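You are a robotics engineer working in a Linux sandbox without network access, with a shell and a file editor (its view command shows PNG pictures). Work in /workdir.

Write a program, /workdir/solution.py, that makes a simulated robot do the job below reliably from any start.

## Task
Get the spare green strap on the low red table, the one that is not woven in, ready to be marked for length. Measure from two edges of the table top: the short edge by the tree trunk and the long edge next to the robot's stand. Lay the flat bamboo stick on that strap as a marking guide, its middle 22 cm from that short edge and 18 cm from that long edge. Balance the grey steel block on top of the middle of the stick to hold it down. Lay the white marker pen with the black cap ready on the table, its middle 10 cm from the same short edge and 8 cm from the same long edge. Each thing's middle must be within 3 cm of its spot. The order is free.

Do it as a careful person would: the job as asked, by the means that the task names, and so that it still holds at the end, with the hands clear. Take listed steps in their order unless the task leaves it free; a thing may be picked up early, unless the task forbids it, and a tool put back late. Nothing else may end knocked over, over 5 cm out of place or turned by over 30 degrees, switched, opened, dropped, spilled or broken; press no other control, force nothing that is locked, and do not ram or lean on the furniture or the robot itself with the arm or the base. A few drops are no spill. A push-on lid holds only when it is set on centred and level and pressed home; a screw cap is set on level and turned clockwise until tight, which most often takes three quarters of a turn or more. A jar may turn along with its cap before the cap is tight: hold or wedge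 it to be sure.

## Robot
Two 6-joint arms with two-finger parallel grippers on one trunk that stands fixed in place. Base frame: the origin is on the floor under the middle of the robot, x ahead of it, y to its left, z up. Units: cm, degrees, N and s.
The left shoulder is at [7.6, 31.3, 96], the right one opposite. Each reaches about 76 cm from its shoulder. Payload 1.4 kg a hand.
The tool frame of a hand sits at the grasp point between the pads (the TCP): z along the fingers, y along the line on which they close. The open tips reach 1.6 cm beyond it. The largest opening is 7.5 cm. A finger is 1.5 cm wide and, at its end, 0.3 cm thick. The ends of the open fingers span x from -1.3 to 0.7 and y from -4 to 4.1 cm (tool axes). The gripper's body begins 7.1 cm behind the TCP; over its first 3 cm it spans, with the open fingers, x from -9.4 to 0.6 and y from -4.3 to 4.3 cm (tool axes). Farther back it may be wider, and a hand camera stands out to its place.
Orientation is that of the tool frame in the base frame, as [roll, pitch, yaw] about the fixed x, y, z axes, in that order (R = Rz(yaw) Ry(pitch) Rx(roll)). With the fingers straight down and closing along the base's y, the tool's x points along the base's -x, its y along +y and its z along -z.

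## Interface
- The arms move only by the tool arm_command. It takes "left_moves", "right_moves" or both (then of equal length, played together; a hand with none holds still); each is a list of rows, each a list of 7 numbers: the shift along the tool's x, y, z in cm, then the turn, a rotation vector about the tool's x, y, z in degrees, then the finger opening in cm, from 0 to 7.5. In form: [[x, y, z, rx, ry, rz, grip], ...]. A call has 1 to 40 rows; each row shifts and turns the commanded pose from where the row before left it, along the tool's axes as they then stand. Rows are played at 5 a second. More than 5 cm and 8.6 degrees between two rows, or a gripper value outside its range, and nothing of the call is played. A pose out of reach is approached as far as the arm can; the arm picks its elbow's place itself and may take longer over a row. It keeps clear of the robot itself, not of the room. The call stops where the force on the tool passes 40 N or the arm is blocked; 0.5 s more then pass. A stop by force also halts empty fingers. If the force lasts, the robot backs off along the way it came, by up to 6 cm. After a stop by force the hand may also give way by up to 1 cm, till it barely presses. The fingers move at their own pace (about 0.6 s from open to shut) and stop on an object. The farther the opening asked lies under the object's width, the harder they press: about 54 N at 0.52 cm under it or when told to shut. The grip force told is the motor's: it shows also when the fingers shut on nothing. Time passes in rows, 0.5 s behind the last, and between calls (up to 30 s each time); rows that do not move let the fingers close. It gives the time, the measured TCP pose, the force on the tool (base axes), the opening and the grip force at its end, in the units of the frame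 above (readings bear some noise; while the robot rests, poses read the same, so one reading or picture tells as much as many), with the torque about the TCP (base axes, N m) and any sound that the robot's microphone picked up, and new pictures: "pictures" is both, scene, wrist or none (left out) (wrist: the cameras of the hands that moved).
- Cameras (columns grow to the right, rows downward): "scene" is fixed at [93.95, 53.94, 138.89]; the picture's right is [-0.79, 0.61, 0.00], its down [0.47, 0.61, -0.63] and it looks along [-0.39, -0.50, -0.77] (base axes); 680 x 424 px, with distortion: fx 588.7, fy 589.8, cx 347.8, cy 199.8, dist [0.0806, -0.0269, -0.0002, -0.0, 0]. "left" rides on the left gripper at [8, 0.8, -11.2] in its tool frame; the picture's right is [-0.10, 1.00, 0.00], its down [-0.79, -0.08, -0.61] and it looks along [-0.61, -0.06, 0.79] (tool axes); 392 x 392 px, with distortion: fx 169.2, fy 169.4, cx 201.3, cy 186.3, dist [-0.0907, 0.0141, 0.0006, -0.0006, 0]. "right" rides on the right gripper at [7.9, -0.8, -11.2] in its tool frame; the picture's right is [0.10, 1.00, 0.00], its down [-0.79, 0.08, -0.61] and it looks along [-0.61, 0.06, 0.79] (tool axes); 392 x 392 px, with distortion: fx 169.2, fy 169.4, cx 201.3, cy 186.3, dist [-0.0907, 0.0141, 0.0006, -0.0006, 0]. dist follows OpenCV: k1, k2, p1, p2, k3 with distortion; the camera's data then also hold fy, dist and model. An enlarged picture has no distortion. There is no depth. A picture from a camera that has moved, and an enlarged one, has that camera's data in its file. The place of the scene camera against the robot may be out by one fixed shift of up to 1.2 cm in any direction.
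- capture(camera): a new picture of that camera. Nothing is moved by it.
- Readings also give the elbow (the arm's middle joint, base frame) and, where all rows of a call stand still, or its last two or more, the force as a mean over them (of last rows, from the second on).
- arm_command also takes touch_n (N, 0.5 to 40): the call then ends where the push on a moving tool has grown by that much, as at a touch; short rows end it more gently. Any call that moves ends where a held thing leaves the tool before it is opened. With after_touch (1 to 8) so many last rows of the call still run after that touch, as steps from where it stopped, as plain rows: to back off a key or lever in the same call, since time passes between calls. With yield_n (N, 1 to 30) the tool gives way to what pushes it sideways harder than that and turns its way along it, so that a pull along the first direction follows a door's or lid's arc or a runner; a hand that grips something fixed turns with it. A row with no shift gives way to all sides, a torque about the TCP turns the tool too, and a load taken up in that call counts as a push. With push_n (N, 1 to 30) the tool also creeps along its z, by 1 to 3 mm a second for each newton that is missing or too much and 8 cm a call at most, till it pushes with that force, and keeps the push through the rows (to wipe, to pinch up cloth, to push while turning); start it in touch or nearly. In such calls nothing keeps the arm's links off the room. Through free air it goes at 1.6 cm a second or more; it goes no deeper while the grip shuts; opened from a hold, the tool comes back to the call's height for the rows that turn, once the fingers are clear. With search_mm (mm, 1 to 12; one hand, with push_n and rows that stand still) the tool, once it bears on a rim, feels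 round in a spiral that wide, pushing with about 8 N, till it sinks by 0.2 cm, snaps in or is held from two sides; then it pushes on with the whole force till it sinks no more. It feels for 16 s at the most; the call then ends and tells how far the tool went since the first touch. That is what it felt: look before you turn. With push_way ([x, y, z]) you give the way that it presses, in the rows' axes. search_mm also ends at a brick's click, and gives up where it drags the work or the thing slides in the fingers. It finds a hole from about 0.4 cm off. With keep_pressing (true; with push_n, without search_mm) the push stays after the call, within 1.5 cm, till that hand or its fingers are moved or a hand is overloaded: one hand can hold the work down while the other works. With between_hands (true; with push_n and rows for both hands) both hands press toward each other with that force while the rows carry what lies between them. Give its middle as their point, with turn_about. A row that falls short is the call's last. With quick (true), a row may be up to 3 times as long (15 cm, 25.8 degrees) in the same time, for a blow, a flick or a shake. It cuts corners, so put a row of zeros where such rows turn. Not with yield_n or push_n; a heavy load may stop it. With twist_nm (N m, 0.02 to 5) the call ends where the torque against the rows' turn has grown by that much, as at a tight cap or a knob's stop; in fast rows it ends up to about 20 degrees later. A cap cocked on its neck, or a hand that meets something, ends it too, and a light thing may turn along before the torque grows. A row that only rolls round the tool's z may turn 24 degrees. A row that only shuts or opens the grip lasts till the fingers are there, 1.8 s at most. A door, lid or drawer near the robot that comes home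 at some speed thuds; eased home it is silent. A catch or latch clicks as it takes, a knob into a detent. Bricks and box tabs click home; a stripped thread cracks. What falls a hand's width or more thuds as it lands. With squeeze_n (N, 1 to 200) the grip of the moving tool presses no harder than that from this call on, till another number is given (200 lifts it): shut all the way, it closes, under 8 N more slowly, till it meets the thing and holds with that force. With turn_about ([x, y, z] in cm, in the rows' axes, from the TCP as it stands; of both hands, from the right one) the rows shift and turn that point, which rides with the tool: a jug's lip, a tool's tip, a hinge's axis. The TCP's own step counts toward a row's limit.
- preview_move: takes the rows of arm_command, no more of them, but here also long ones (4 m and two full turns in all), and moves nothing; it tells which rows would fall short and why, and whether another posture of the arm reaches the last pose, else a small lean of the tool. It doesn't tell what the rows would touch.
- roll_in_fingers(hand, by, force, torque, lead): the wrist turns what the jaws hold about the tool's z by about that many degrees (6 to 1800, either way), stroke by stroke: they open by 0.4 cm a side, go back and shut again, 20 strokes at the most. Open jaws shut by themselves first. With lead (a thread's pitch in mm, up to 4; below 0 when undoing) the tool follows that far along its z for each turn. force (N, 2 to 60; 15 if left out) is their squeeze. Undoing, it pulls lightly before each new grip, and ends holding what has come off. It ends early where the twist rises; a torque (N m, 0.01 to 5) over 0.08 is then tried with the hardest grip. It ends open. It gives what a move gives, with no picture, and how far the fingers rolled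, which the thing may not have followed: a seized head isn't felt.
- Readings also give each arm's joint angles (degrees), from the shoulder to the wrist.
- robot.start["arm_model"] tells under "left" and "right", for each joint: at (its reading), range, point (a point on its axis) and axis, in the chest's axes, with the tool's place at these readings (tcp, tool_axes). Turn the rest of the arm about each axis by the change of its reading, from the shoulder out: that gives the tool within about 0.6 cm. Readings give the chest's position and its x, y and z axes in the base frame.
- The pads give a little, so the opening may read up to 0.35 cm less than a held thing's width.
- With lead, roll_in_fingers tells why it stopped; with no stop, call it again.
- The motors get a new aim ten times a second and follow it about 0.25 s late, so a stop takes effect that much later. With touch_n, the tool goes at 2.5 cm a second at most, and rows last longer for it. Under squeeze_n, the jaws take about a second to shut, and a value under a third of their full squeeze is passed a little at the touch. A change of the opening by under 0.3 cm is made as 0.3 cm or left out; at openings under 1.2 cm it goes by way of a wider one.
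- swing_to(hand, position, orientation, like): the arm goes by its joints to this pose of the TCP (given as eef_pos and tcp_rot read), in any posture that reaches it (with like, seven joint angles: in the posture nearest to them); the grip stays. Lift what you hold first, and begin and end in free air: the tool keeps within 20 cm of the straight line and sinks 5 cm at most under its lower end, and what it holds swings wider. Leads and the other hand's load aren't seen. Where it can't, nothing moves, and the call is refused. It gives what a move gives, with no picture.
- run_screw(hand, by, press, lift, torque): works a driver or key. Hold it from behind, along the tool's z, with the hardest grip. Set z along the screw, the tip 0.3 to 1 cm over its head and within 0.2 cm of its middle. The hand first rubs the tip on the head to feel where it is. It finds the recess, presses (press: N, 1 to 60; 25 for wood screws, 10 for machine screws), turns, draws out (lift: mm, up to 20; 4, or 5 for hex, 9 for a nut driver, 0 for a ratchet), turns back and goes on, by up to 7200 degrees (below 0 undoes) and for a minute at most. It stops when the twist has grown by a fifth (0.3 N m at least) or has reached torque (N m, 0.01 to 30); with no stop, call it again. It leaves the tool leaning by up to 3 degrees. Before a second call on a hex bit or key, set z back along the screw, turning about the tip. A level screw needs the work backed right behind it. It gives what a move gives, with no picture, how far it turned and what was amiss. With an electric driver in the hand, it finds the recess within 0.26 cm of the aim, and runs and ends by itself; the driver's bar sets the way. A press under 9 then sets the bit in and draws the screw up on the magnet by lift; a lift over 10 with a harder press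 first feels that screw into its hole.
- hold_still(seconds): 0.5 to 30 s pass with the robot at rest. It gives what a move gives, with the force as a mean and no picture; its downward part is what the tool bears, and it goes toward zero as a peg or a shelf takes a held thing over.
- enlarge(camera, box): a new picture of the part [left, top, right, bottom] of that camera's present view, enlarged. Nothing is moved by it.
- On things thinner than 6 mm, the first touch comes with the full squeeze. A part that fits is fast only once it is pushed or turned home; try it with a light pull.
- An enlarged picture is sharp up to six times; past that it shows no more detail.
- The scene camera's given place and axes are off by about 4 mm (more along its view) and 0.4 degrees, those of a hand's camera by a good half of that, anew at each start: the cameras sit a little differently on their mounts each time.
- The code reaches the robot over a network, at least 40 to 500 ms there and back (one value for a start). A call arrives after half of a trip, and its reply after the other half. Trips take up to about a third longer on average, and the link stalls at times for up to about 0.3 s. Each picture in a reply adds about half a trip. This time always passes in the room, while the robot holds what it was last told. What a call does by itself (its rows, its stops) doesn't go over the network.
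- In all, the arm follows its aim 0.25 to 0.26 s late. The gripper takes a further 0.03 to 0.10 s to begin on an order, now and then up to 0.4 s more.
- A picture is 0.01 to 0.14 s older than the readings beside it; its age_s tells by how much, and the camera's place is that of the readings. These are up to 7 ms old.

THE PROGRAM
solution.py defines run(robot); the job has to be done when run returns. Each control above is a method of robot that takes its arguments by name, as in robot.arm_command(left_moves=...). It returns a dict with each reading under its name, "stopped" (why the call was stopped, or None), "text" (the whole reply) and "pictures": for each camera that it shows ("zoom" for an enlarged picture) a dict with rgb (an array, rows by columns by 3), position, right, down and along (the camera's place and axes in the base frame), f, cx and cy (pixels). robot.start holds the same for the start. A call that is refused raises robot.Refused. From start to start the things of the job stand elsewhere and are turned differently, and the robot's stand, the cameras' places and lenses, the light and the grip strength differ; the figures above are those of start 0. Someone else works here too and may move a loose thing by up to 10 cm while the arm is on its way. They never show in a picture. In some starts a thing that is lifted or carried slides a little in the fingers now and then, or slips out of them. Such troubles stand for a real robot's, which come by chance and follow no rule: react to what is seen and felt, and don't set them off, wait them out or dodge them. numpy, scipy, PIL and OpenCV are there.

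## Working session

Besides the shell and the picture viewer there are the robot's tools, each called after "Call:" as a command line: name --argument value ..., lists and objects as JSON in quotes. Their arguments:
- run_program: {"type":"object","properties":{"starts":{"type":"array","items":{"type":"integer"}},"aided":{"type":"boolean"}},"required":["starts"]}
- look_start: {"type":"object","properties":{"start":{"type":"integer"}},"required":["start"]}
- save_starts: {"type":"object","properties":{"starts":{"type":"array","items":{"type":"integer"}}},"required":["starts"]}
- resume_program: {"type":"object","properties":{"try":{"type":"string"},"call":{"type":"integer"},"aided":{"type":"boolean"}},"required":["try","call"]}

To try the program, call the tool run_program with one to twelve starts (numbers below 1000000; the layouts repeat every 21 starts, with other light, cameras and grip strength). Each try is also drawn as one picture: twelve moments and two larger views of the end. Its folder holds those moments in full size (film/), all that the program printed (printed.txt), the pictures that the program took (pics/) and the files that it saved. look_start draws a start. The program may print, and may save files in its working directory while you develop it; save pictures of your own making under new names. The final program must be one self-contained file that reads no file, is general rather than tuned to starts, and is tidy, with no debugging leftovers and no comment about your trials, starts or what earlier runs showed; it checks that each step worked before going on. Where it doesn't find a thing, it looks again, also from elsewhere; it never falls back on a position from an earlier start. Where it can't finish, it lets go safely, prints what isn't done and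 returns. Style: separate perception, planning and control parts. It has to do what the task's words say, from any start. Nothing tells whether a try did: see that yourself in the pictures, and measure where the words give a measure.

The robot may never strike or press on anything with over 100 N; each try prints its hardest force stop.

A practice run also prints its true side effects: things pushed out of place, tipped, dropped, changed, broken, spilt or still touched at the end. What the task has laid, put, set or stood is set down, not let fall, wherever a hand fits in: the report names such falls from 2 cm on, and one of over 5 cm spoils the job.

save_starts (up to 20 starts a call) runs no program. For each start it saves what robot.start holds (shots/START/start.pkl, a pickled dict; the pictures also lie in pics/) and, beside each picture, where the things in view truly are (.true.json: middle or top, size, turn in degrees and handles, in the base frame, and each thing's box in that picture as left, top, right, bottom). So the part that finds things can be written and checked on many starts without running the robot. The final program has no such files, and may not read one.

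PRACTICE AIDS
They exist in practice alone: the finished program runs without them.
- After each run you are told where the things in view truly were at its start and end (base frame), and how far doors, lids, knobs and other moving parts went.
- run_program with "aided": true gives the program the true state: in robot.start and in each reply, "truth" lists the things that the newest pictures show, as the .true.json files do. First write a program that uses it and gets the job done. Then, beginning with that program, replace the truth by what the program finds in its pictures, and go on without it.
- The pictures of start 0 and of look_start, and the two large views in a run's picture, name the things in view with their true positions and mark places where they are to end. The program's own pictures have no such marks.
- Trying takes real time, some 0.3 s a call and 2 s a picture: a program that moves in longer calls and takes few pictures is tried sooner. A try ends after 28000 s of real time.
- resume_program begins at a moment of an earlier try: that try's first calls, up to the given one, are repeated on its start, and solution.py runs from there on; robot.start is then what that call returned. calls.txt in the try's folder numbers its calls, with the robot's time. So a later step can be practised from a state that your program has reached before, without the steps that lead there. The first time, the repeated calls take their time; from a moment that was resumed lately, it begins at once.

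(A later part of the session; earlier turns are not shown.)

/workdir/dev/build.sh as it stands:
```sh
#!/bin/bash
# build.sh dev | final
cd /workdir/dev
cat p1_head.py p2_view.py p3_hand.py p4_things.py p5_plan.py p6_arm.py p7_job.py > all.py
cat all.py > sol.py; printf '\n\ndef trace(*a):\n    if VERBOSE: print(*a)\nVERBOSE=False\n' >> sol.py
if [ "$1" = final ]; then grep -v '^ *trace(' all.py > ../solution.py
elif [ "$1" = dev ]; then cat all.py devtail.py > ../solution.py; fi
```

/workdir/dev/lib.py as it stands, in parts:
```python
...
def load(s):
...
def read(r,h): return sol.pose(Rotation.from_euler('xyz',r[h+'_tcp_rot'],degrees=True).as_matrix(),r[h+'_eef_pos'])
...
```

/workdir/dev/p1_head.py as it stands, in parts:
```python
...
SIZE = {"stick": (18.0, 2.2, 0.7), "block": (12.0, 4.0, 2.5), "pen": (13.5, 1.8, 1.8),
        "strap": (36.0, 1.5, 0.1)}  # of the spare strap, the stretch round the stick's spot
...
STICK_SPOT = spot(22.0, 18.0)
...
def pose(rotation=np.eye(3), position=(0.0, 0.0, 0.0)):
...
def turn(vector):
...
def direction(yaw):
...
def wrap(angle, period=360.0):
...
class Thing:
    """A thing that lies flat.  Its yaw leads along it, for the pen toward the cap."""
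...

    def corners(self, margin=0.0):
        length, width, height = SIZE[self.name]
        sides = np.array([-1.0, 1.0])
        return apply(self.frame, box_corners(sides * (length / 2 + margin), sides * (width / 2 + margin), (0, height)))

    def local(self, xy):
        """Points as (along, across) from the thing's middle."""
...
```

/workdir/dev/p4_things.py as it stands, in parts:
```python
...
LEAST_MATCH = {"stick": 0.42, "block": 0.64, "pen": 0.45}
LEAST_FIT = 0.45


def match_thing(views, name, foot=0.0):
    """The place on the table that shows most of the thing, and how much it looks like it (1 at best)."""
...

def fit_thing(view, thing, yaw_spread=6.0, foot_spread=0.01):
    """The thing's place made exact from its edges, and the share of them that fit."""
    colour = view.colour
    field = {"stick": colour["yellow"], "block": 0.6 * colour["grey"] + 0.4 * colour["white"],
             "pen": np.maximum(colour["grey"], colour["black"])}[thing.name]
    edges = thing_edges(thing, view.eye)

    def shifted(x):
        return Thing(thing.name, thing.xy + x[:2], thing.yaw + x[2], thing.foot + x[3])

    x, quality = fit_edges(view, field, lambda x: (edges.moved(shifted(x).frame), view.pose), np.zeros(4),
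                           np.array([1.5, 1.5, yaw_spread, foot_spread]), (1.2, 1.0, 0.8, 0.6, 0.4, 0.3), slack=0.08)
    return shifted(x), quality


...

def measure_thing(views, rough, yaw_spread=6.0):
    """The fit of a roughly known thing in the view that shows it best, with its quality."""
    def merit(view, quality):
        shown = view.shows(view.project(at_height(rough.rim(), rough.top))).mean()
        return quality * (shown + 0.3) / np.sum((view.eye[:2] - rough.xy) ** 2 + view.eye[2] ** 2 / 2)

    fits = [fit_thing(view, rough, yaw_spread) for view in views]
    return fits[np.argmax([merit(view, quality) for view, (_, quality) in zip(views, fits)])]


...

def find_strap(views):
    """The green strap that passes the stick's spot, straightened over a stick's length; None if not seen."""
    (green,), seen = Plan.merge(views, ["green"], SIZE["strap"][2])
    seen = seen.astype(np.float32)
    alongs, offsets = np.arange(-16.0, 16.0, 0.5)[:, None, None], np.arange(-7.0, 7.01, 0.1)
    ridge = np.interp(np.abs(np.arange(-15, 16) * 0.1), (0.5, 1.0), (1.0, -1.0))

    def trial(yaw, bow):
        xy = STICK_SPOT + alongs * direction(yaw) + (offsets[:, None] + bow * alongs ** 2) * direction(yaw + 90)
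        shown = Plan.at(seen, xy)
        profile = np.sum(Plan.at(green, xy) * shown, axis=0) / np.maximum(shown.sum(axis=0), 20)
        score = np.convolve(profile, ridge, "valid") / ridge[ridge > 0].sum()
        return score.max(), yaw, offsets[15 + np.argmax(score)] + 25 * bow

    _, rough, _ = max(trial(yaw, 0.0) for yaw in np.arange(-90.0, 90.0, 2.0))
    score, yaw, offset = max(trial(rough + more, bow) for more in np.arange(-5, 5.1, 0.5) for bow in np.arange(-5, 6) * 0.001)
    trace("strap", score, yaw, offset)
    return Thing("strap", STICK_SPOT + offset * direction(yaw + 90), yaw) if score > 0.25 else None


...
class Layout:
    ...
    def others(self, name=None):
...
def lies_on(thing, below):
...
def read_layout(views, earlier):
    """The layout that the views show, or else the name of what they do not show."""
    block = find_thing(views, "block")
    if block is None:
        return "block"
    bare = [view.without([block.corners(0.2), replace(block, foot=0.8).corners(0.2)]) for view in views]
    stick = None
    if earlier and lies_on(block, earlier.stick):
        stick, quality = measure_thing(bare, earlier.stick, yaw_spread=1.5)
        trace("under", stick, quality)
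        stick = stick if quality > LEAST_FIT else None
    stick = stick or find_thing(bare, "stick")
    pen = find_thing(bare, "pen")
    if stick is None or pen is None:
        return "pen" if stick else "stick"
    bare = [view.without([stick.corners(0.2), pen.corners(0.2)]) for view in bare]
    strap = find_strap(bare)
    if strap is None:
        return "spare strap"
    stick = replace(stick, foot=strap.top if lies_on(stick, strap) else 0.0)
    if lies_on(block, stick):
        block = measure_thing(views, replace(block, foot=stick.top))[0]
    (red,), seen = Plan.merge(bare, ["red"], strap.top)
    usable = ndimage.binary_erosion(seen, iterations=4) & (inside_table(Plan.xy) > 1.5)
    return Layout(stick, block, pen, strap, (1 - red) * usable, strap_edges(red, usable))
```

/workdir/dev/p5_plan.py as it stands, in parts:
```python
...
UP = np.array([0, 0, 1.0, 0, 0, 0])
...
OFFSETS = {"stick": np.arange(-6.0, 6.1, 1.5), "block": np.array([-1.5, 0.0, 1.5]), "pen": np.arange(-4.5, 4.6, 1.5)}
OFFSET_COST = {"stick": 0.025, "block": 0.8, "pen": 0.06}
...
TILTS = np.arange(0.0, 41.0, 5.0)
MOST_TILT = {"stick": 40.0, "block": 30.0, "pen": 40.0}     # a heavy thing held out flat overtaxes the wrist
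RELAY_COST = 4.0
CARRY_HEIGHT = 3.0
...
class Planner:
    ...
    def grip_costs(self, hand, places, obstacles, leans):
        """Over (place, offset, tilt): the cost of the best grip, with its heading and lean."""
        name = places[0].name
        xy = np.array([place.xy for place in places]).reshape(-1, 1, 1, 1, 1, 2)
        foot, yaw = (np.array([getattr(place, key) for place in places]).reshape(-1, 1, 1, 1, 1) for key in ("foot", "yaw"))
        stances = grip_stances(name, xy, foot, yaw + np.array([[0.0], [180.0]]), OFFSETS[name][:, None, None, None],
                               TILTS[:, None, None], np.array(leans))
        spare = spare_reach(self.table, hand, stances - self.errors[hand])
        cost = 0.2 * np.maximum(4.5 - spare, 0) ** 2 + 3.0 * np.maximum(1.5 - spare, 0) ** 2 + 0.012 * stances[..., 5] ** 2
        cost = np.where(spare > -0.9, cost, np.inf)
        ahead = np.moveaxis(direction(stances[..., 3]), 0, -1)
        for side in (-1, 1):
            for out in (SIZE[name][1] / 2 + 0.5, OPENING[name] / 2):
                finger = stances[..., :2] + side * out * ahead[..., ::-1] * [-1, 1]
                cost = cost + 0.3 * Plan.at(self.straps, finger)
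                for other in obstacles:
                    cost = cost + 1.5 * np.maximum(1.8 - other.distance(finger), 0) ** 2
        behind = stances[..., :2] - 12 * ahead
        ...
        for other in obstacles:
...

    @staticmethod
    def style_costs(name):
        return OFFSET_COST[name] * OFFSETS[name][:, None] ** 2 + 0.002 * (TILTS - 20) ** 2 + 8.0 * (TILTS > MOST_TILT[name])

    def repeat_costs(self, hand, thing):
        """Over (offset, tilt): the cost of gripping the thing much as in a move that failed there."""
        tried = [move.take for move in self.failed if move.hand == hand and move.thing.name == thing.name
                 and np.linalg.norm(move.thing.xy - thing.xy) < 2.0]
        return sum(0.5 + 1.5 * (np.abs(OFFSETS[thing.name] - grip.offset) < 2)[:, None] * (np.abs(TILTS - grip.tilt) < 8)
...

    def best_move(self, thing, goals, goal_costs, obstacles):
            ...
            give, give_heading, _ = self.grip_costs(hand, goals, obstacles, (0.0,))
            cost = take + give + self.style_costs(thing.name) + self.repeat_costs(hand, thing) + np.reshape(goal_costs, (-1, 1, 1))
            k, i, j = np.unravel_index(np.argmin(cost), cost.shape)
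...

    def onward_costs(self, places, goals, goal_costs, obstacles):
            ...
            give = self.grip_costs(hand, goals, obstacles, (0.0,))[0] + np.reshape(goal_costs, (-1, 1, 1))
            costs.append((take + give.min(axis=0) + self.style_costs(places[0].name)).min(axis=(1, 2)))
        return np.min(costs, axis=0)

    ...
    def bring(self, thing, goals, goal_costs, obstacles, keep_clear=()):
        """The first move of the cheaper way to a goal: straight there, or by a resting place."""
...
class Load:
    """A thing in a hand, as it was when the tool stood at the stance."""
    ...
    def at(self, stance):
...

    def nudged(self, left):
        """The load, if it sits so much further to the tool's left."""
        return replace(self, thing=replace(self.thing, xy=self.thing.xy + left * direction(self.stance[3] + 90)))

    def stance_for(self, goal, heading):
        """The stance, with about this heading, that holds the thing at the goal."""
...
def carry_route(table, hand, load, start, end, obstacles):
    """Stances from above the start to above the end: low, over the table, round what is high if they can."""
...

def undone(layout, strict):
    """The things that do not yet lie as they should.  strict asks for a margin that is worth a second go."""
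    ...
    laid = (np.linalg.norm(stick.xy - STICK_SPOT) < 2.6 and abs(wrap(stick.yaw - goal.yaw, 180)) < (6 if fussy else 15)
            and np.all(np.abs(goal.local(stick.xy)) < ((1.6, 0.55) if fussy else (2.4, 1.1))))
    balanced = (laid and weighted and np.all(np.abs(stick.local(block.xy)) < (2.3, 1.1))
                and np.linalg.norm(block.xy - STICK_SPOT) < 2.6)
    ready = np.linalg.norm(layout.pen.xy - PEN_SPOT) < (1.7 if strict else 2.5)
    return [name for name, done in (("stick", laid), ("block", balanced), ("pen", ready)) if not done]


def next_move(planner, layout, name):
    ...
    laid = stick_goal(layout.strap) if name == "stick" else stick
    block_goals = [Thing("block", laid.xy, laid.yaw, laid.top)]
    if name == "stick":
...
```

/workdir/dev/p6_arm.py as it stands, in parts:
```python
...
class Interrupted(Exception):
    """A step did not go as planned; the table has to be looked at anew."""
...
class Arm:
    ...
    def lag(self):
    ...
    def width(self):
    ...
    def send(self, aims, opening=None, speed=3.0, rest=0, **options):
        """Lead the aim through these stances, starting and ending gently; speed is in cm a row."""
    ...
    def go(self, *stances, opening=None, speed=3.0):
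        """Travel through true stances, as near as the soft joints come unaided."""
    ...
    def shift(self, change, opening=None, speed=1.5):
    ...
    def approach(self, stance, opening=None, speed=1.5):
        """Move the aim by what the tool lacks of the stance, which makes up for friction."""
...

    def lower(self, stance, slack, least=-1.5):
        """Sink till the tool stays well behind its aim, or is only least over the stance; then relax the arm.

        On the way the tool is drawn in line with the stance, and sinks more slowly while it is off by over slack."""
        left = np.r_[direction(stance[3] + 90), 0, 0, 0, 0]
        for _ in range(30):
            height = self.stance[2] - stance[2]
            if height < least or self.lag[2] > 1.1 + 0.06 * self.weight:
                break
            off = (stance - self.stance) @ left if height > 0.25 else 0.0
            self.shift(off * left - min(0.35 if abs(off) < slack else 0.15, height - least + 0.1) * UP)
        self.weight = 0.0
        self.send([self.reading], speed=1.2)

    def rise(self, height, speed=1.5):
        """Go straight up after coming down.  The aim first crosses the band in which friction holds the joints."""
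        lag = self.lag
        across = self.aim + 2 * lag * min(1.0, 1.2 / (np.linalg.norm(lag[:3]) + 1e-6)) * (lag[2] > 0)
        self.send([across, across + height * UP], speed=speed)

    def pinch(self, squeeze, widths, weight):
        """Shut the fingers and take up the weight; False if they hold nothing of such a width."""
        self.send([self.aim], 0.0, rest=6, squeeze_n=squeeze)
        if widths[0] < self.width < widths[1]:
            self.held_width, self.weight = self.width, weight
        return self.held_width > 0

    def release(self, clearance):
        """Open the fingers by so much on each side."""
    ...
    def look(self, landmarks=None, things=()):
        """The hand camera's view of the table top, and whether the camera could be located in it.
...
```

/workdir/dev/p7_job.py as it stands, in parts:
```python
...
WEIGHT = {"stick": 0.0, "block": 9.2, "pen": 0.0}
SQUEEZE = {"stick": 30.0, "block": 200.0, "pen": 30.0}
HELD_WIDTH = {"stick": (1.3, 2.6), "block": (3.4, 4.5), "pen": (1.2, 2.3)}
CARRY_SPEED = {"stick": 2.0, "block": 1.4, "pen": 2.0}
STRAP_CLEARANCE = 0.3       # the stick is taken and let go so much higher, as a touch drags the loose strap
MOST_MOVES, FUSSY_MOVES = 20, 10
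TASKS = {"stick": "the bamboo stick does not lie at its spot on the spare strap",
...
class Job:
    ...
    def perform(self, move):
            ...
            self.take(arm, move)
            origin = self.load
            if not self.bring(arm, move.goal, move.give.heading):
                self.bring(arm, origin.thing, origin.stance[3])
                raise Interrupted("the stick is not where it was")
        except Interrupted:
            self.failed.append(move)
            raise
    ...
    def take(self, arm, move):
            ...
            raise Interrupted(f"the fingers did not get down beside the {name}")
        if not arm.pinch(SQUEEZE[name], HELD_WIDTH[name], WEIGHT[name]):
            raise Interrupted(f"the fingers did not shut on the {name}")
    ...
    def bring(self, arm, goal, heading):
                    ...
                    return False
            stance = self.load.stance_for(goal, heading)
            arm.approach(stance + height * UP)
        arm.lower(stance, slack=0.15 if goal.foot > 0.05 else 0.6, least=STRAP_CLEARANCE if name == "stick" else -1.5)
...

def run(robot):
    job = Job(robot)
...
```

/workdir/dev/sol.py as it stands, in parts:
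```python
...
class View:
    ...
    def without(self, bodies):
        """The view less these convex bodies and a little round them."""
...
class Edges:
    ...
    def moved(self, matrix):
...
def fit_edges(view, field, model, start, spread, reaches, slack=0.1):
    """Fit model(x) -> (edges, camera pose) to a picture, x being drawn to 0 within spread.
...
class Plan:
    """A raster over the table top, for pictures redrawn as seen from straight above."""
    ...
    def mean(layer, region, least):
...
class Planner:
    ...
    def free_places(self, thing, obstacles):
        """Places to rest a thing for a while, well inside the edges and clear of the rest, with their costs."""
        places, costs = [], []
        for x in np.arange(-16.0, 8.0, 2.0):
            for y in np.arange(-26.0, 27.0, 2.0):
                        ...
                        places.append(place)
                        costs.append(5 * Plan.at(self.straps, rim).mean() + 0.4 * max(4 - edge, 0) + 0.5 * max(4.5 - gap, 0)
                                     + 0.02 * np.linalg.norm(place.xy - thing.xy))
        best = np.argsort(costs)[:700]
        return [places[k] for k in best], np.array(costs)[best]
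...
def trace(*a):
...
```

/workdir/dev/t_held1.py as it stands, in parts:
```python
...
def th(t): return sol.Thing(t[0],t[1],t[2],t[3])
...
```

View /workdir/dev/w.png

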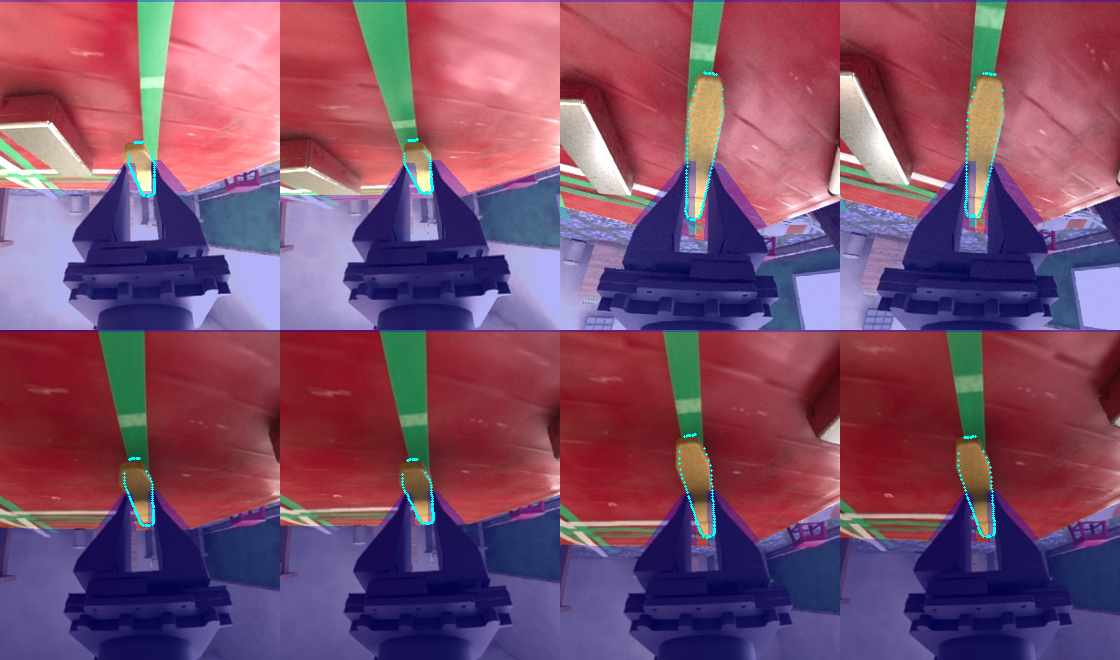

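```bash
cd /workdir/dev; for f in p4_things p5_plan p6_arm p7_job; do cp $f.py $f.bak; done; python - <<'E'
def edit(fn, *pairs):
    s=open(fn).read()
    for a,b in pairs:
        assert s.count(a)==1,(fn,a,s.count(a))
        s=s.replace(a,b)
    open(fn,'w').write(s)
edit('p4_things.py',
('''LEAST_FIT = 0.45
''','''LEAST_FIT = 0.45
# How far a fit may stray from its start: along, across, in yaw, in height and in pitch.
ROUGHLY_KNOWN, WELL_KNOWN = (1.5, 1.5, 6.0, 0.01, 0.01), (1.5, 1.5, 1.2, 0.01, 0.01)
'''),
('def fit_thing(view, thing, yaw_spread=6.0, foot_spread=0.01):','def fit_thing(view, thing, spread=ROUGHLY_KNOWN):'),
('''        return Thing(thing.name, thing.xy + x[:2], thing.yaw + x[2], thing.foot + x[3])

    x, quality = fit_edges(view, field, lambda x: (edges.moved(shifted(x).frame), view.pose), np.zeros(4),
                           np.array([1.5, 1.5, yaw_spread, foot_spread]), (1.2, 1.0, 0.8, 0.6, 0.4, 0.3), slack=0.08)
''','''        return replace(thing.shifted(*x[:2]), yaw=thing.yaw + x[2], foot=thing.foot + x[3])

    def model(x):
        return edges.moved(shifted(x).frame @ pose(turn([0, x[4], 0]))), view.pose

    x, quality = fit_edges(view, field, model, np.zeros(5), np.array(spread), (1.2, 1.0, 0.8, 0.6, 0.4, 0.3), slack=0.08)
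'''),
('def measure_thing(views, rough, yaw_spread=6.0):','def measure_thing(views, rough, spread=ROUGHLY_KNOWN):'),
('fit_thing(view, rough, yaw_spread) for','fit_thing(view, rough, spread) for'),
('earlier.stick, yaw_spread=1.5)','earlier.stick, WELL_KNOWN)'),
('''def find_strap(views):''','''def find_held(view, expected):
    """A thing between the fingers, where it may have slid down or along; as expected if it is not made out."""
    height = SIZE[expected.name][2]
    starts = [replace(expected.shifted(along, 0.0), foot=expected.foot - share * height)
              for along, share in ((0.0, 0.0), (0.0, 0.3), (0.0, 0.6), (-1.5, 0.0), (1.5, 0.0))]
    fits = [fit_thing(view, start, (1.0, 0.3, 0.6, 0.25 * height, 4.0)) for start in starts]
    held, quality = max(fits, key=lambda fit: fit[1] - 0.04 * np.linalg.norm((fit[0].frame - expected.frame)[:3, 3]))
    trace("truth", "held", held, quality, expected)
    return held if quality > LEAST_FIT else expected


def find_strap(views):'''))
edit('p1_head.py',
('''    def corners(self, margin=0.0):''','''    def shifted(self, along, across):
        return replace(self, xy=self.xy + along * direction(self.yaw) + across * direction(self.yaw + 90))

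    def corners(self, margin=0.0):'''))
edit('p5_plan.py',
('''    def nudged(self, left):
        """The load, if it sits so much further to the tool's left."""
        return replace(self, thing=replace(self.thing, xy=self.thing.xy + left * direction(self.stance[3] + 90)))

''','''    @staticmethod
    def pinched(thing, stance, play):
        """The load of a tool at the stance; the fingers hold it within play of their middle."""
        left = direction(stance[3] + 90)
        off = (thing.xy - stance[:2]) @ left
        return Load(replace(thing, xy=thing.xy - left * (off - np.clip(off, -play, play))), stance)

'''),
('''    def style_costs(name):
        return OFFSET_COST[name] * OFFSETS[name][:, None] ** 2 + 0.002 * (TILTS - 20) ** 2 + 8.0 * (TILTS > MOST_TILT[name])
''','''    def style_costs(goal):
        """Over (offset, tilt): how awkward the grip is.  Stacking needs a good view, which a tool held out flat lacks."""
        offsets = OFFSETS[goal.name][:, None]
        cost = OFFSET_COST[goal.name] * offsets ** 2 + 0.002 * (TILTS - 20) ** 2 + 8.0 * (TILTS > MOST_TILT[goal.name])
        return cost + (goal.foot > 0.05) * (0.08 * offsets ** 2 + 0.025 * np.maximum(TILTS - 25, 0) ** 2)
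'''),
('self.style_costs(thing.name)','self.style_costs(goals[0])'),
('self.style_costs(places[0].name)','self.style_costs(goals[0])'),
('cost + 0.3 * Plan.at(self.straps, finger)','cost + STRAP_COST[name] * Plan.at(self.straps, finger)'),
('''RELAY_COST = 4.0''','''STRAP_COST = {"stick": 1.5, "block": 0.3, "pen": 1.0}       # of a finger that comes down on a strap
RELAY_COST = 4.0'''),
('''def undone(layout, strict):''','''def block_goal(stick, strap):
    """On the stick's middle, a little toward the narrow strap that bears them both."""
    left = np.clip(-0.4 * strap.local(stick.xy)[1], -0.25, 0.25)
    return Thing("block", stick.xy + left * direction(strap.yaw + 90), stick.yaw, stick.top)


def undone(layout, strict):'''),
('((1.6, 0.55) if fussy else (2.4, 1.1))','((1.8, 0.85) if fussy else (2.4, 1.2))'),
('''    balanced = (laid and weighted and np.all(np.abs(stick.local(block.xy)) < (2.3, 1.1))
                and np.linalg.norm(block.xy - STICK_SPOT) < 2.6)
''','''    balanced = laid and weighted and np.all(np.abs(stick.local(block.xy)) < (2.3, 1.1))
'''),
('[Thing("block", laid.xy, laid.yaw, laid.top)]','[block_goal(laid, layout.strap)]'))
s=open('p6_arm.py').read()
a=s.index('    def lower(self'); b=s.index('    def rise(self')
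s=s[:a]+'''    def lower(self, stance, slack, least=-1.5):
        """Sink till the tool stays well behind its aim, as it does on a touch, or is only least over the stance.

        On the way the tool is drawn in line with the stance, and sinks more slowly while it is off by over slack."""
        left = np.r_[direction(stance[3] + 90), 0, 0, 0, 0]
        for _ in range(30):
            height = self.stance[2] - stance[2]
            if height < least or self.lag[2] > 1.1 + 0.06 * self.weight:
                return
            off = (stance - self.stance) @ left if height > 0.15 else 0.0
            self.shift(off * left - min(0.35 if abs(off) < slack else 0.15, height - least + 0.1) * UP)

    def relax(self):
        """Hand the weight over to what lies below and let the joints' springs go slack."""
        self.weight = 0.0
        self.send([self.reading], speed=1.2)

    def bear(self, weight):
        self.weight = weight
        self.send([self.aim], speed=1.2)

'''+s[b:]
open('p6_arm.py','w').write(s)
edit('p6_arm.py',
('''    def pinch(self, squeeze, widths, weight):
        """Shut the fingers and take up the weight; False if they hold nothing of such a width."""''','''    def pinch(self, squeeze, widths):
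        """Shut the fingers; False if they hold nothing of such a width."""'''),
('self.held_width, self.weight = self.width, weight','self.held_width = self.width'))
s=open('p7_job.py').read()
a=s.index('        if not arm.pinch('); b=s.index('def run(robot)')
s=s[:a]+'''        if not arm.pinch(SQUEEZE[name], HELD_WIDTH[name]):
            raise Interrupted(f"the fingers did not shut on the {name}")
        self.load = Load.pinched(replace(thing, yaw=thing.yaw + wrap(arm.stance[3] - thing.yaw, 180)), arm.stance, play=0.0)
        trace("truth", "gripped", self.load.at(arm.stance))

    def carry(self, arm, goal, heading):
        """Lift the load and bring it over the goal."""
        arm.bear(WEIGHT[goal.name])
        start = np.r_[arm.stance[:4], self.load.stance[4:]]
        route = carry_route(self.table, arm.hand, self.load, start, self.load.stance_for(goal, heading),
                            self.layout.others(goal.name))
        arm.rise(max(route[0][2] - start[2] - 1.0, 0.0))
        for stance in route:
            arm.go(stance, speed=CARRY_SPEED[goal.name])

    def sight(self, arm, goal):
        """See how the load sits in the fingers.  Gives the goal, moved onto the stick as seen if it lies on it;
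        None if the stick is not there."""
        view = self.look(arm)[0]
        self.load = Load.pinched(find_held(view, self.load.at(arm.stance)), arm.stance, play=0.5)
        if goal.name != "block" or not lies_on(goal, self.layout.stick):
            return goal
        stick, quality = fit_thing(view.without([self.load.thing.corners(0.3)]), self.layout.stick, WELL_KNOWN)
        trace("support", stick, quality)
        return block_goal(stick, self.layout.strap) if quality > LEAST_FIT else None

    def lower(self, arm, goal, heading):
        """Lower the load onto the goal, with a second look from just above it."""
        for hover, least in ((2.0, 1.1), (1.0, STRAP_CLEARANCE if goal.name == "stick" else -1.5)):
            stance = self.load.stance_for(goal, heading)
            arm.approach(np.r_[stance[:2], min(stance[2] + hover, arm.stance[2]), stance[3:]])
            arm.lower(stance, 0.15 if goal.foot > 0.05 else 0.6, least)
            if least > 1.0:
                goal = self.sight(arm, goal) or goal
        arm.relax()
        trace("truth", "down", self.load.at(arm.stance), goal)

    def set_down(self, arm, goal, heading):
        """Set the load down at the goal and let go; False if the stick that it is to lie on is not there.

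        On the stick, the block is lifted and lowered again while it is seen to stand off the middle."""
        stacking, allowance = goal.name == "block" and goal.foot > 0.05, 0.0
        for tries_left in (2, 1, 0):
            seen = self.sight(arm, goal)
            if seen is None:
                return False
            self.lower(arm, seen, heading, allowance)
            seen = self.sight(arm, goal) if stacking and tries_left else None
            miss = seen.local(self.load.thing.xy)[1] if seen else 0.0
            trace("miss", miss)
            if abs(miss) < 0.33:
                break
            allowance -= 0.6 * np.clip(miss, -0.6, 0.6)
            arm.bear(WEIGHT[goal.name])
            arm.rise(2.0)
        self.load = None
        arm.release(1.7)
        trace("truth", "opened")
        return True

    def let_go(self, arm):
        """Set down what is still held, right where it is, open the fingers and rise."""
        load, self.load = self.load, None
        try:
            if load and arm.held_width:
                arm.lower(arm.stance - load.at(arm.stance).foot * UP, slack=1.0)
                arm.relax()
        finally:
            if arm.opening == 0.0:
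                arm.release(0.7)
            arm.rise(2.0)
            arm.shift(9.0 * UP, speed=2.5)
            trace("truth", "risen")


'''+s[b:]
open('p7_job.py','w').write(s)
edit('p7_job.py',
('''            origin = self.load
            if not self.bring(arm, move.goal, move.give.heading):
                self.bring(arm, origin.thing, origin.stance[3])
''','''            origin = self.load
            self.carry(arm, move.goal, move.give.heading)
            if not self.set_down(arm, move.goal, move.give.heading):
                self.carry(arm, origin.thing, origin.stance[3])
                self.set_down(arm, origin.thing, origin.stance[3])
'''),
('''    def lower(self, arm, goal, heading):
        """Lower the load onto the goal, with a second look from just above it."""''','''    def lower(self, arm, goal, heading, allowance):
        """Lower the load onto the goal, aiming so far to its left, with a second look from just above it."""'''),
('stance = self.load.stance_for(goal, heading)\n            arm.approach','stance = self.load.stance_for(goal.shifted(0.0, allowance), heading)\n            arm.approach'))
E
./build.sh dev; sed -n '/def take/,/def carry/p' p7_job.py | head -24; cat t_plan.py | head -40
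```

```text
    def take(self, arm, move):
        """Come down on the thing, looking at it twice on the way, and pinch it."""
        thing, name = move.thing, move.thing.name
        stance = move.take.stance(thing)
        arm.go(stance + 13.0 * UP, stance + 5.5 * UP)
        for height in (SIZE[name][2] + 1.2, 0.9):
            view, located = self.look(arm)
            thing = find_again(view, thing)
            if thing is None:
                self.close_views = [view] if located else []
                raise Interrupted(f"the {name} is not where it was")
            stance = move.take.stance(thing)
            arm.approach(stance + height * UP, OPENING[name])
        arm.approach(stance + (STRAP_CLEARANCE if name == "stick" and thing.foot > 0.05 else 0.0) * UP)
        trace("truth", "before grip", thing)
        if arm.stance[2] > stance[2] + 1.2:
            raise Interrupted(f"the fingers did not get down beside the {name}")
        if not arm.pinch(SQUEEZE[name], HELD_WIDTH[name]):
            raise Interrupted(f"the fingers did not shut on the {name}")
        self.load = Load.pinched(replace(thing, yaw=thing.yaw + wrap(arm.stance[3] - thing.yaw, 180)), arm.stance, play=0.0)
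        trace("truth", "gripped", self.load.at(arm.stance))

    def carry(self, arm, goal, heading):
from lib import *; import time
from sol import *
straps=np.load('straps.npy'); import sys; ERR=[float(a) for a in sys.argv[1:4]]+[0,0,0]
for s in range(21):
    d,T=load(s); tt=T['red table top']; F=pose(turn([0,0,tt['yaw']-90]),tt['top']); th=truth_things(T,F)
    P=Planner(F,straps,{h:np.array(ERR) for h in HANDS},[]); out=[]; t0=time.time(); L=Layout(th['stick'],th['block'],th['pen'],Thing('strap',STICK_SPOT,21.),straps,None)
    for k in range(8):
        u=undone(L,True)
        if not u: break
        m=next_move(P,L,u[0])
        if m is None: out.append('NONE'); break
        sp=[float(spare_reach(F,m.hand,g.stance(t)-ERR)) for g,t in ((m.take,m.thing),(m.give,m.goal))]
        ld=Load(replace(m.thing,yaw=m.take.stance(m.thing)[3]),m.take.stance(m.thing)); r=carry_route(F,m.hand,ld,ld.stance,ld.stance_for(m.goal,m.give.heading),L.others(m.thing.name))
        out.append(f"{m.hand[0].upper()}{m.thing.name[0]} o{m.take.offset:.0f} t{m.take.tilt:.0f} l{m.take.lean:.0f} h{m.take.heading:.0f}>{m.give.heading:.0f} @{m.goal.xy[0]:.0f},{m.goal.xy[1]:.0f} s{sp[0]:.1f},{sp[1]:.1f},{spare_reach(F,m.hand,r).min():.1f} c{ld.at(r[0]).foot:.1f}")
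        setattr(L,m.thing.name,m.goal)
    print(s,' | '.join(out),round(time.time()-t0),flush=True)
```

```bash
cd /workdir/dev; cat > ed.py <<'E'
def edit(fn, *pairs):
    s=open(fn).read()
    for a,b in pairs:
        assert s.count(a)==1,(fn,a,s.count(a))
        s=s.replace(a,b)
    open(fn,'w').write(s)
def between(fn,a,b,new):
    s=open(fn).read(); i=s.index(a); j=s.index(b,i); open(fn,'w').write(s[:i]+new+s[j:])
E
python - <<'E'
from ed import *
between('p7_job.py','    def sight(self','    def let_go(self','''    def sight(self, arm, goal):
        """See how the load sits in the fingers.  Gives the goal, which on the stick follows the stick as it is seen;
        None if the stick is not there."""
        view = self.look(arm)[0]
        self.load = Load.pinched(find_held(view, self.load.at(arm.stance)), arm.stance, play=0.5)
        if not on_stick(goal):
            return goal
        stick, quality = fit_thing(view.without([self.load.thing.corners(0.3)]), self.layout.stick, WELL_KNOWN)
        trace("support", stick, quality)
        return block_goal(stick, self.layout.strap) if quality > LEAST_FIT else None

    def set_down(self, arm, goal, heading):
        """Lower the load onto the goal, looking twice on the way, and let go; False if the stick is not there for it.

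        On the stick, the block is lifted and lowered again, with an allowance, if it is seen to stand off the middle."""
        allowance = 0.0
        for tries_left in (2, 1, 0):
            for least in (1.1, STRAP_CLEARANCE if goal.name == "stick" else TILL_TOUCH):
                seen = self.sight(arm, goal)
                if seen is None:
                    return False
                stance = self.load.stance_for(seen.shifted(0.0, allowance), heading)
                arm.approach(np.r_[stance[:2], min(stance[2] + max(least, 0.0) + 0.9, arm.stance[2]), stance[3:]])
                arm.lower(stance, least, slack=0.15 if goal.foot > 0.05 else 0.6)
            arm.relax()
            trace("truth", "down", self.load.at(arm.stance), seen)
            seen = self.sight(arm, goal) if on_stick(goal) and tries_left else None
            miss = seen.local(self.load.thing.xy)[1] if seen else 0.0
            trace("miss", miss)
            if abs(miss) < 0.33:
                break
            allowance -= 0.6 * np.clip(miss, -0.6, 0.6)
            arm.bear(WEIGHT[goal.name])
            arm.rise(2.0)
        self.load = None
        arm.release(1.7)
        trace("truth", "opened")
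        return True

''')
edit('p7_job.py',('replace(thing, yaw=thing.yaw + wrap(arm.stance[3] - thing.yaw, 180))','replace(thing, yaw=arm.stance[3])'),
('.foot * UP, slack=1.0)','.foot * UP, TILL_TOUCH, slack=1.0)'),
('MOST_MOVES, FUSSY','TILL_TOUCH = -1.5           # a height that is not reached before a touch\nMOST_MOVES, FUSSY'))
edit('p6_arm.py',('def lower(self, stance, slack, least=-1.5):','def lower(self, stance, least, slack):'))
edit('p5_plan.py',('''def undone(layout, strict):''','''def on_stick(place):
    return place.name == "block" and place.foot > SIZE["stick"][2] / 2


def undone(layout, strict):'''))
E
./build.sh dev; python t_plan.py 0 0 0.5 | sed -E 's/ l-?[0-9]+ / /g; s/ s[-0-9.,]+ c[0-9.]+//g' | cut -c1-220
```

```text
0 Lb o0 t20 h-88>-90 @-16,20 | Ls o-4 t30 h2>21 @-4,10 | Rb o0 t30 h90>21 @-4,10 | Rp o-2 t30 h-88>60 @-14,22 4
1 Lb o0 t30 h-88>-90 @-16,18 | Ls o-6 t40 h2>-30 @-6,0 | Rs o0 t25 h-30>21 @-4,10 | Rb o0 t25 h90>21 @-4,10 | Rp o0 t25 h-88>60 @-14,22 4
2 Ls o-2 t25 h2>0 @-8,14 | Rs o0 t25 h0>21 @-4,10 | Rb o0 t25 h92>21 @-4,10 | Rp o0 t25 h92>60 @-14,22 2
3 Rb o0 t20 h92>0 @-8,-2 | Rs o-2 t30 h2>21 @-4,10 | Rb o0 t25 h0>21 @-4,10 | Rp o0 t25 h92>60 @-14,22 2
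4 Ls o-3 t30 h2>-90 @-12,16 | Rs o-2 t30 h90>21 @-4,10 | Rb o0 t30 h92>21 @-4,10 | Rp o-2 t30 h-88>60 @-14,22 2
5 Lb o0 t20 h-88>-90 @-16,18 | Ls o-6 t30 h2>21 @-4,10 | Rb o0 t30 h90>21 @-4,10 | Rp o-2 t30 h-88>60 @-14,22 3
6 Ls o-4 t30 h2>-90 @-10,18 | Rs o0 t25 h90>21 @-4,10 | Rb o0 t20 h92>21 @-4,10 | Rp o0 t20 h-88>60 @-14,22 2
7 Rb o0 t15 h92>0 @-12,-2 | Ls o-2 t25 h2>21 @-4,10 | Rb o0 t20 h0>21 @-4,10 | Rp o0 t25 h-88>60 @-14,22 1
8 Ls o-4 t30 h2>21 @-4,10 | Lb o0 t25 h-88>21 @-4,10 | Rp o-3 t35 h92>60 @-14,22 2
9 Rb o0 t20 h92>0 @-12,-2 | Ls o-2 t25 h2>21 @-4,10 | Rb o0 t20 h0>21 @-4,10 | Rp o0 t25 h-88>60 @-14,22 1
10 Rb o0 t20 h92>0 @-12,-2 | Ls o-4 t40 h2>15 @-8,16 | Rs o0 t20 h15>21 @-4,10 | Rb o0 t20 h0>21 @-4,10 | Rp o0 t20 h-88>60 @-14,22 4
11 Rb o0 t25 h92>15 @-6,0 | Ls o-4 t30 h2>21 @-4,10 | Rb o0 t30 h15>21 @-4,10 | Rp o-2 t30 h-88>60 @-14,22 4
12 Ls o-2 t30 h2>15 @-10,12 | Rs o0 t25 h15>21 @-4,10 | Rb o0 t25 h92>21 @-4,10 | Rp o0 t25 h-88>60 @-14,22 2
13 Rb o0 t25 h92>15 @-6,0 | Ls o0 t20 h2>-90 @-14,18 | Rs o0 t25 h90>21 @-4,10 | Rb o0 t25 h15>21 @-4,10 | Rp o0 t25 h-88>60 @-14,22 3
14 Lb o0 t30 h-88>-105 @-16,18 | Ls o-6 t35 h2>-15 @-8,0 | Rs o-3 t30 h-15>21 @-4,10 | Rb o-2 t30 h75>21 @-4,10 | Rp o-3 t35 h-88>60 @-14,22 5
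15 Ls o-3 t40 h2>-90 @-8,18 | Rs o-2 t25 h90>21 @-4,10 | Rb o0 t20 h92>21 @-4,10 | Rp o0 t20 h-88>60 @-14,22 2
16 Rb o0 t20 h92>0 @-12,-2 | Ls o-3 t30 h2>21 @-4,10 | Rb o0 t20 h0>21 @-4,10 | Rp o0 t20 h-88>60 @-14,22 3
17 Lb o0 t20 h-88>-90 @-16,18 | Ls o-4 t30 h2>21 @-4,10 | Rb o0 t20 h90>21 @-4,10 | Rp o0 t25 h92>60 @-14,22 3
18 Ls o-6 t35 h2>15 @-8,14 | Rs o0 t25 h15>21 @-4,10 | Rb o0 t30 h92>21 @-4,10 | Rp o0 t25 h92>60 @-14,22 2
19 Ls o-2 t35 h2>-105 @-8,18 | Rs o0 t20 h75>21 @-4,10 | Rb o0 t20 h92>21 @-4,10 | Rp o0 t20 h-88>60 @-14,22 2
20 Rb o0 t20 h92>0 @-10,-2 | Ls o-4 t35 h2>-90 @-16,16 | Rs o-2 t30 h90>21 @-4,10 | Rb o0 t30 h0>21 @-4,10 | Rp o-2 t30 h-88>60 @-14,22 3
```

```bash
cd /workdir/dev; python - <<'E'
from ed import *
edit('p5_plan.py',('''        places, costs = [], []
''','''        places, costs, near_straps = [], [], cv2.dilate(self.straps, np.ones((13, 13), np.uint8))
'''),
('''                        costs.append(5 * Plan.at(self.straps, rim).mean() + 0.4 * max(4 - edge, 0) + 0.5 * max(4.5 - gap, 0)
                                     + 0.02 * np.linalg.norm(place.xy - thing.xy))
''','''                        costs.append(5 * Plan.at(self.straps, rim).mean() + Plan.at(near_straps, rim).max()
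                                     + 0.4 * max(4 - edge, 0) + 0.5 * max(4.5 - gap, 0)
                                     + 0.02 * np.linalg.norm(place.xy - thing.xy))
'''))
E
./build.sh dev; python t_plan.py 0 0 0.5 | sed -E 's/ l-?[0-9]+ / /g; s/ s[-0-9.,]+ c[0-9.]+//g; s/ @-4,10//g; s/\| Rp.*//; s/h-?[0-9]+>/>/g' | cut -c1-220; cat > t_held4.py <<'E'
from t_held1 import *
from sol import *
R={}
for e in H:
    v=view(e); exp=th(e['exp']); tr=e['true'][exp.name[0]]; held=find_held(v,exp)
    R.setdefault(exp.name,[]).append([*exp.local(held.xy),held.foot-exp.foot,held.yaw-exp.yaw,*(exp.local(held.xy)-exp.local(tr[1])),held.foot-tr[3]-.05])
for k,r in R.items(): r=np.array(r); print(k,len(r),'\n mean',r.mean(0),'\n sd',r.std(0),'\n max',abs(r).max(0))
E
python t_held4.py; python -c "
import pickle;L=pickle.load(open('/workdir/runs/011_start7/log.pkl','rb'))
print([e[1]['straps'].dtype for e in L if e[0]=='layout'][:1])"
```

```text
0 Lb o0 t20 >-90 @-16,20 | Ls o-4 t30 >21 | Rb o0 t30 >21 
1 Lb o0 t30 >-90 @-16,18 | Ls o-6 t40 >-30 @-6,0 | Rs o0 t25 >21 | Rb o0 t25 >21 
2 Ls o-2 t30 >15 @-8,14 | Rs o0 t25 >21 | Rb o0 t25 >21 
3 Rb o0 t20 >0 @-8,-2 | Rs o-2 t30 >21 | Rb o0 t25 >21 
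4 Ls o-3 t30 >-90 @-12,16 | Rs o-2 t30 >21 | Rb o0 t30 >21 
5 Lb o0 t20 >-90 @-16,18 | Ls o-6 t30 >21 | Rb o0 t30 >21 
6 Ls o-4 t30 >-90 @-10,20 | Rs o0 t25 >21 | Rb o0 t20 >21 
7 Rb o0 t15 >0 @-10,-2 | Ls o-2 t25 >21 | Rb o0 t20 >21 
8 Ls o-4 t30 >21 | Lb o0 t25 >21 
9 Rb o0 t20 >0 @-10,-2 | Ls o-2 t25 >21 | Rb o0 t20 >21 
10 Rb o0 t20 >0 @-10,-2 | Ls o-4 t40 >15 @-8,16 | Rs o0 t20 >21 | Rb o0 t20 >21 
11 Rb o0 t25 >0 @-8,-2 | Ls o-4 t30 >21 | Rb o0 t30 >21 
12 Ls o-2 t30 >15 @-8,14 | Rs o0 t25 >21 | Rb o0 t25 >21 
13 Rb o0 t25 >0 @-10,-2 | Ls o0 t20 >-105 @-14,18 | Rs o0 t25 >21 | Rb o0 t25 >21 
14 Lb o0 t30 >-105 @-16,18 | Ls o-6 t35 >-15 @-8,0 | Rs o-3 t30 >21 | Rb o-2 t30 >21 
15 Ls o-3 t40 >-90 @-8,18 | Rs o-2 t25 >21 | Rb o0 t20 >21 
16 Rb o0 t20 >0 @-10,-2 | Ls o-3 t30 >21 | Rb o0 t20 >21 
17 Lb o0 t20 >-90 @-16,18 | Ls o-4 t30 >21 | Rb o0 t20 >21 
18 Ls o-6 t35 >15 @-8,14 | Rs o0 t25 >21 | Rb o0 t30 >21 
19 Ls o-4 t30 >30 @-2,22 | Rs o-2 t25 >21 | Rb o0 t20 >21 
20 Rb o0 t20 >0 @-10,-2 | Ls o-4 t40 >15 @-8,14 | Rs o-2 t30 >21 | Rb o0 t30 >21 
block 66 
 mean [ 0.13 -0.03 -0.24 -0.07 -0.27  0.02 -0.17] 
 sd [0.23 0.17 0.32 0.17 0.42 0.24 0.18] 
 max [0.88 0.39 1.5  0.49 1.06 0.57 0.7 ]
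stick 54 
 mean [ 0.06 -0.03 -0.03 -0.01  0.18 -0.14 -0.18] 
 sd [0.48 0.15 0.11 0.24 0.6  0.32 0.34] 
 max [1.37 0.36 0.38 0.79 1.35 1.16 0.94]
pen 28 
 mean [ 0.04 -0.03 -0.09 -0.04  0.27  0.25 -0.12] 
 sd [0.32 0.12 0.21 0.09 0.4  0.57 0.32] 
 max [0.97 0.36 0.76 0.4  1.02 1.7  0.98]
[dtype('float16')]
```

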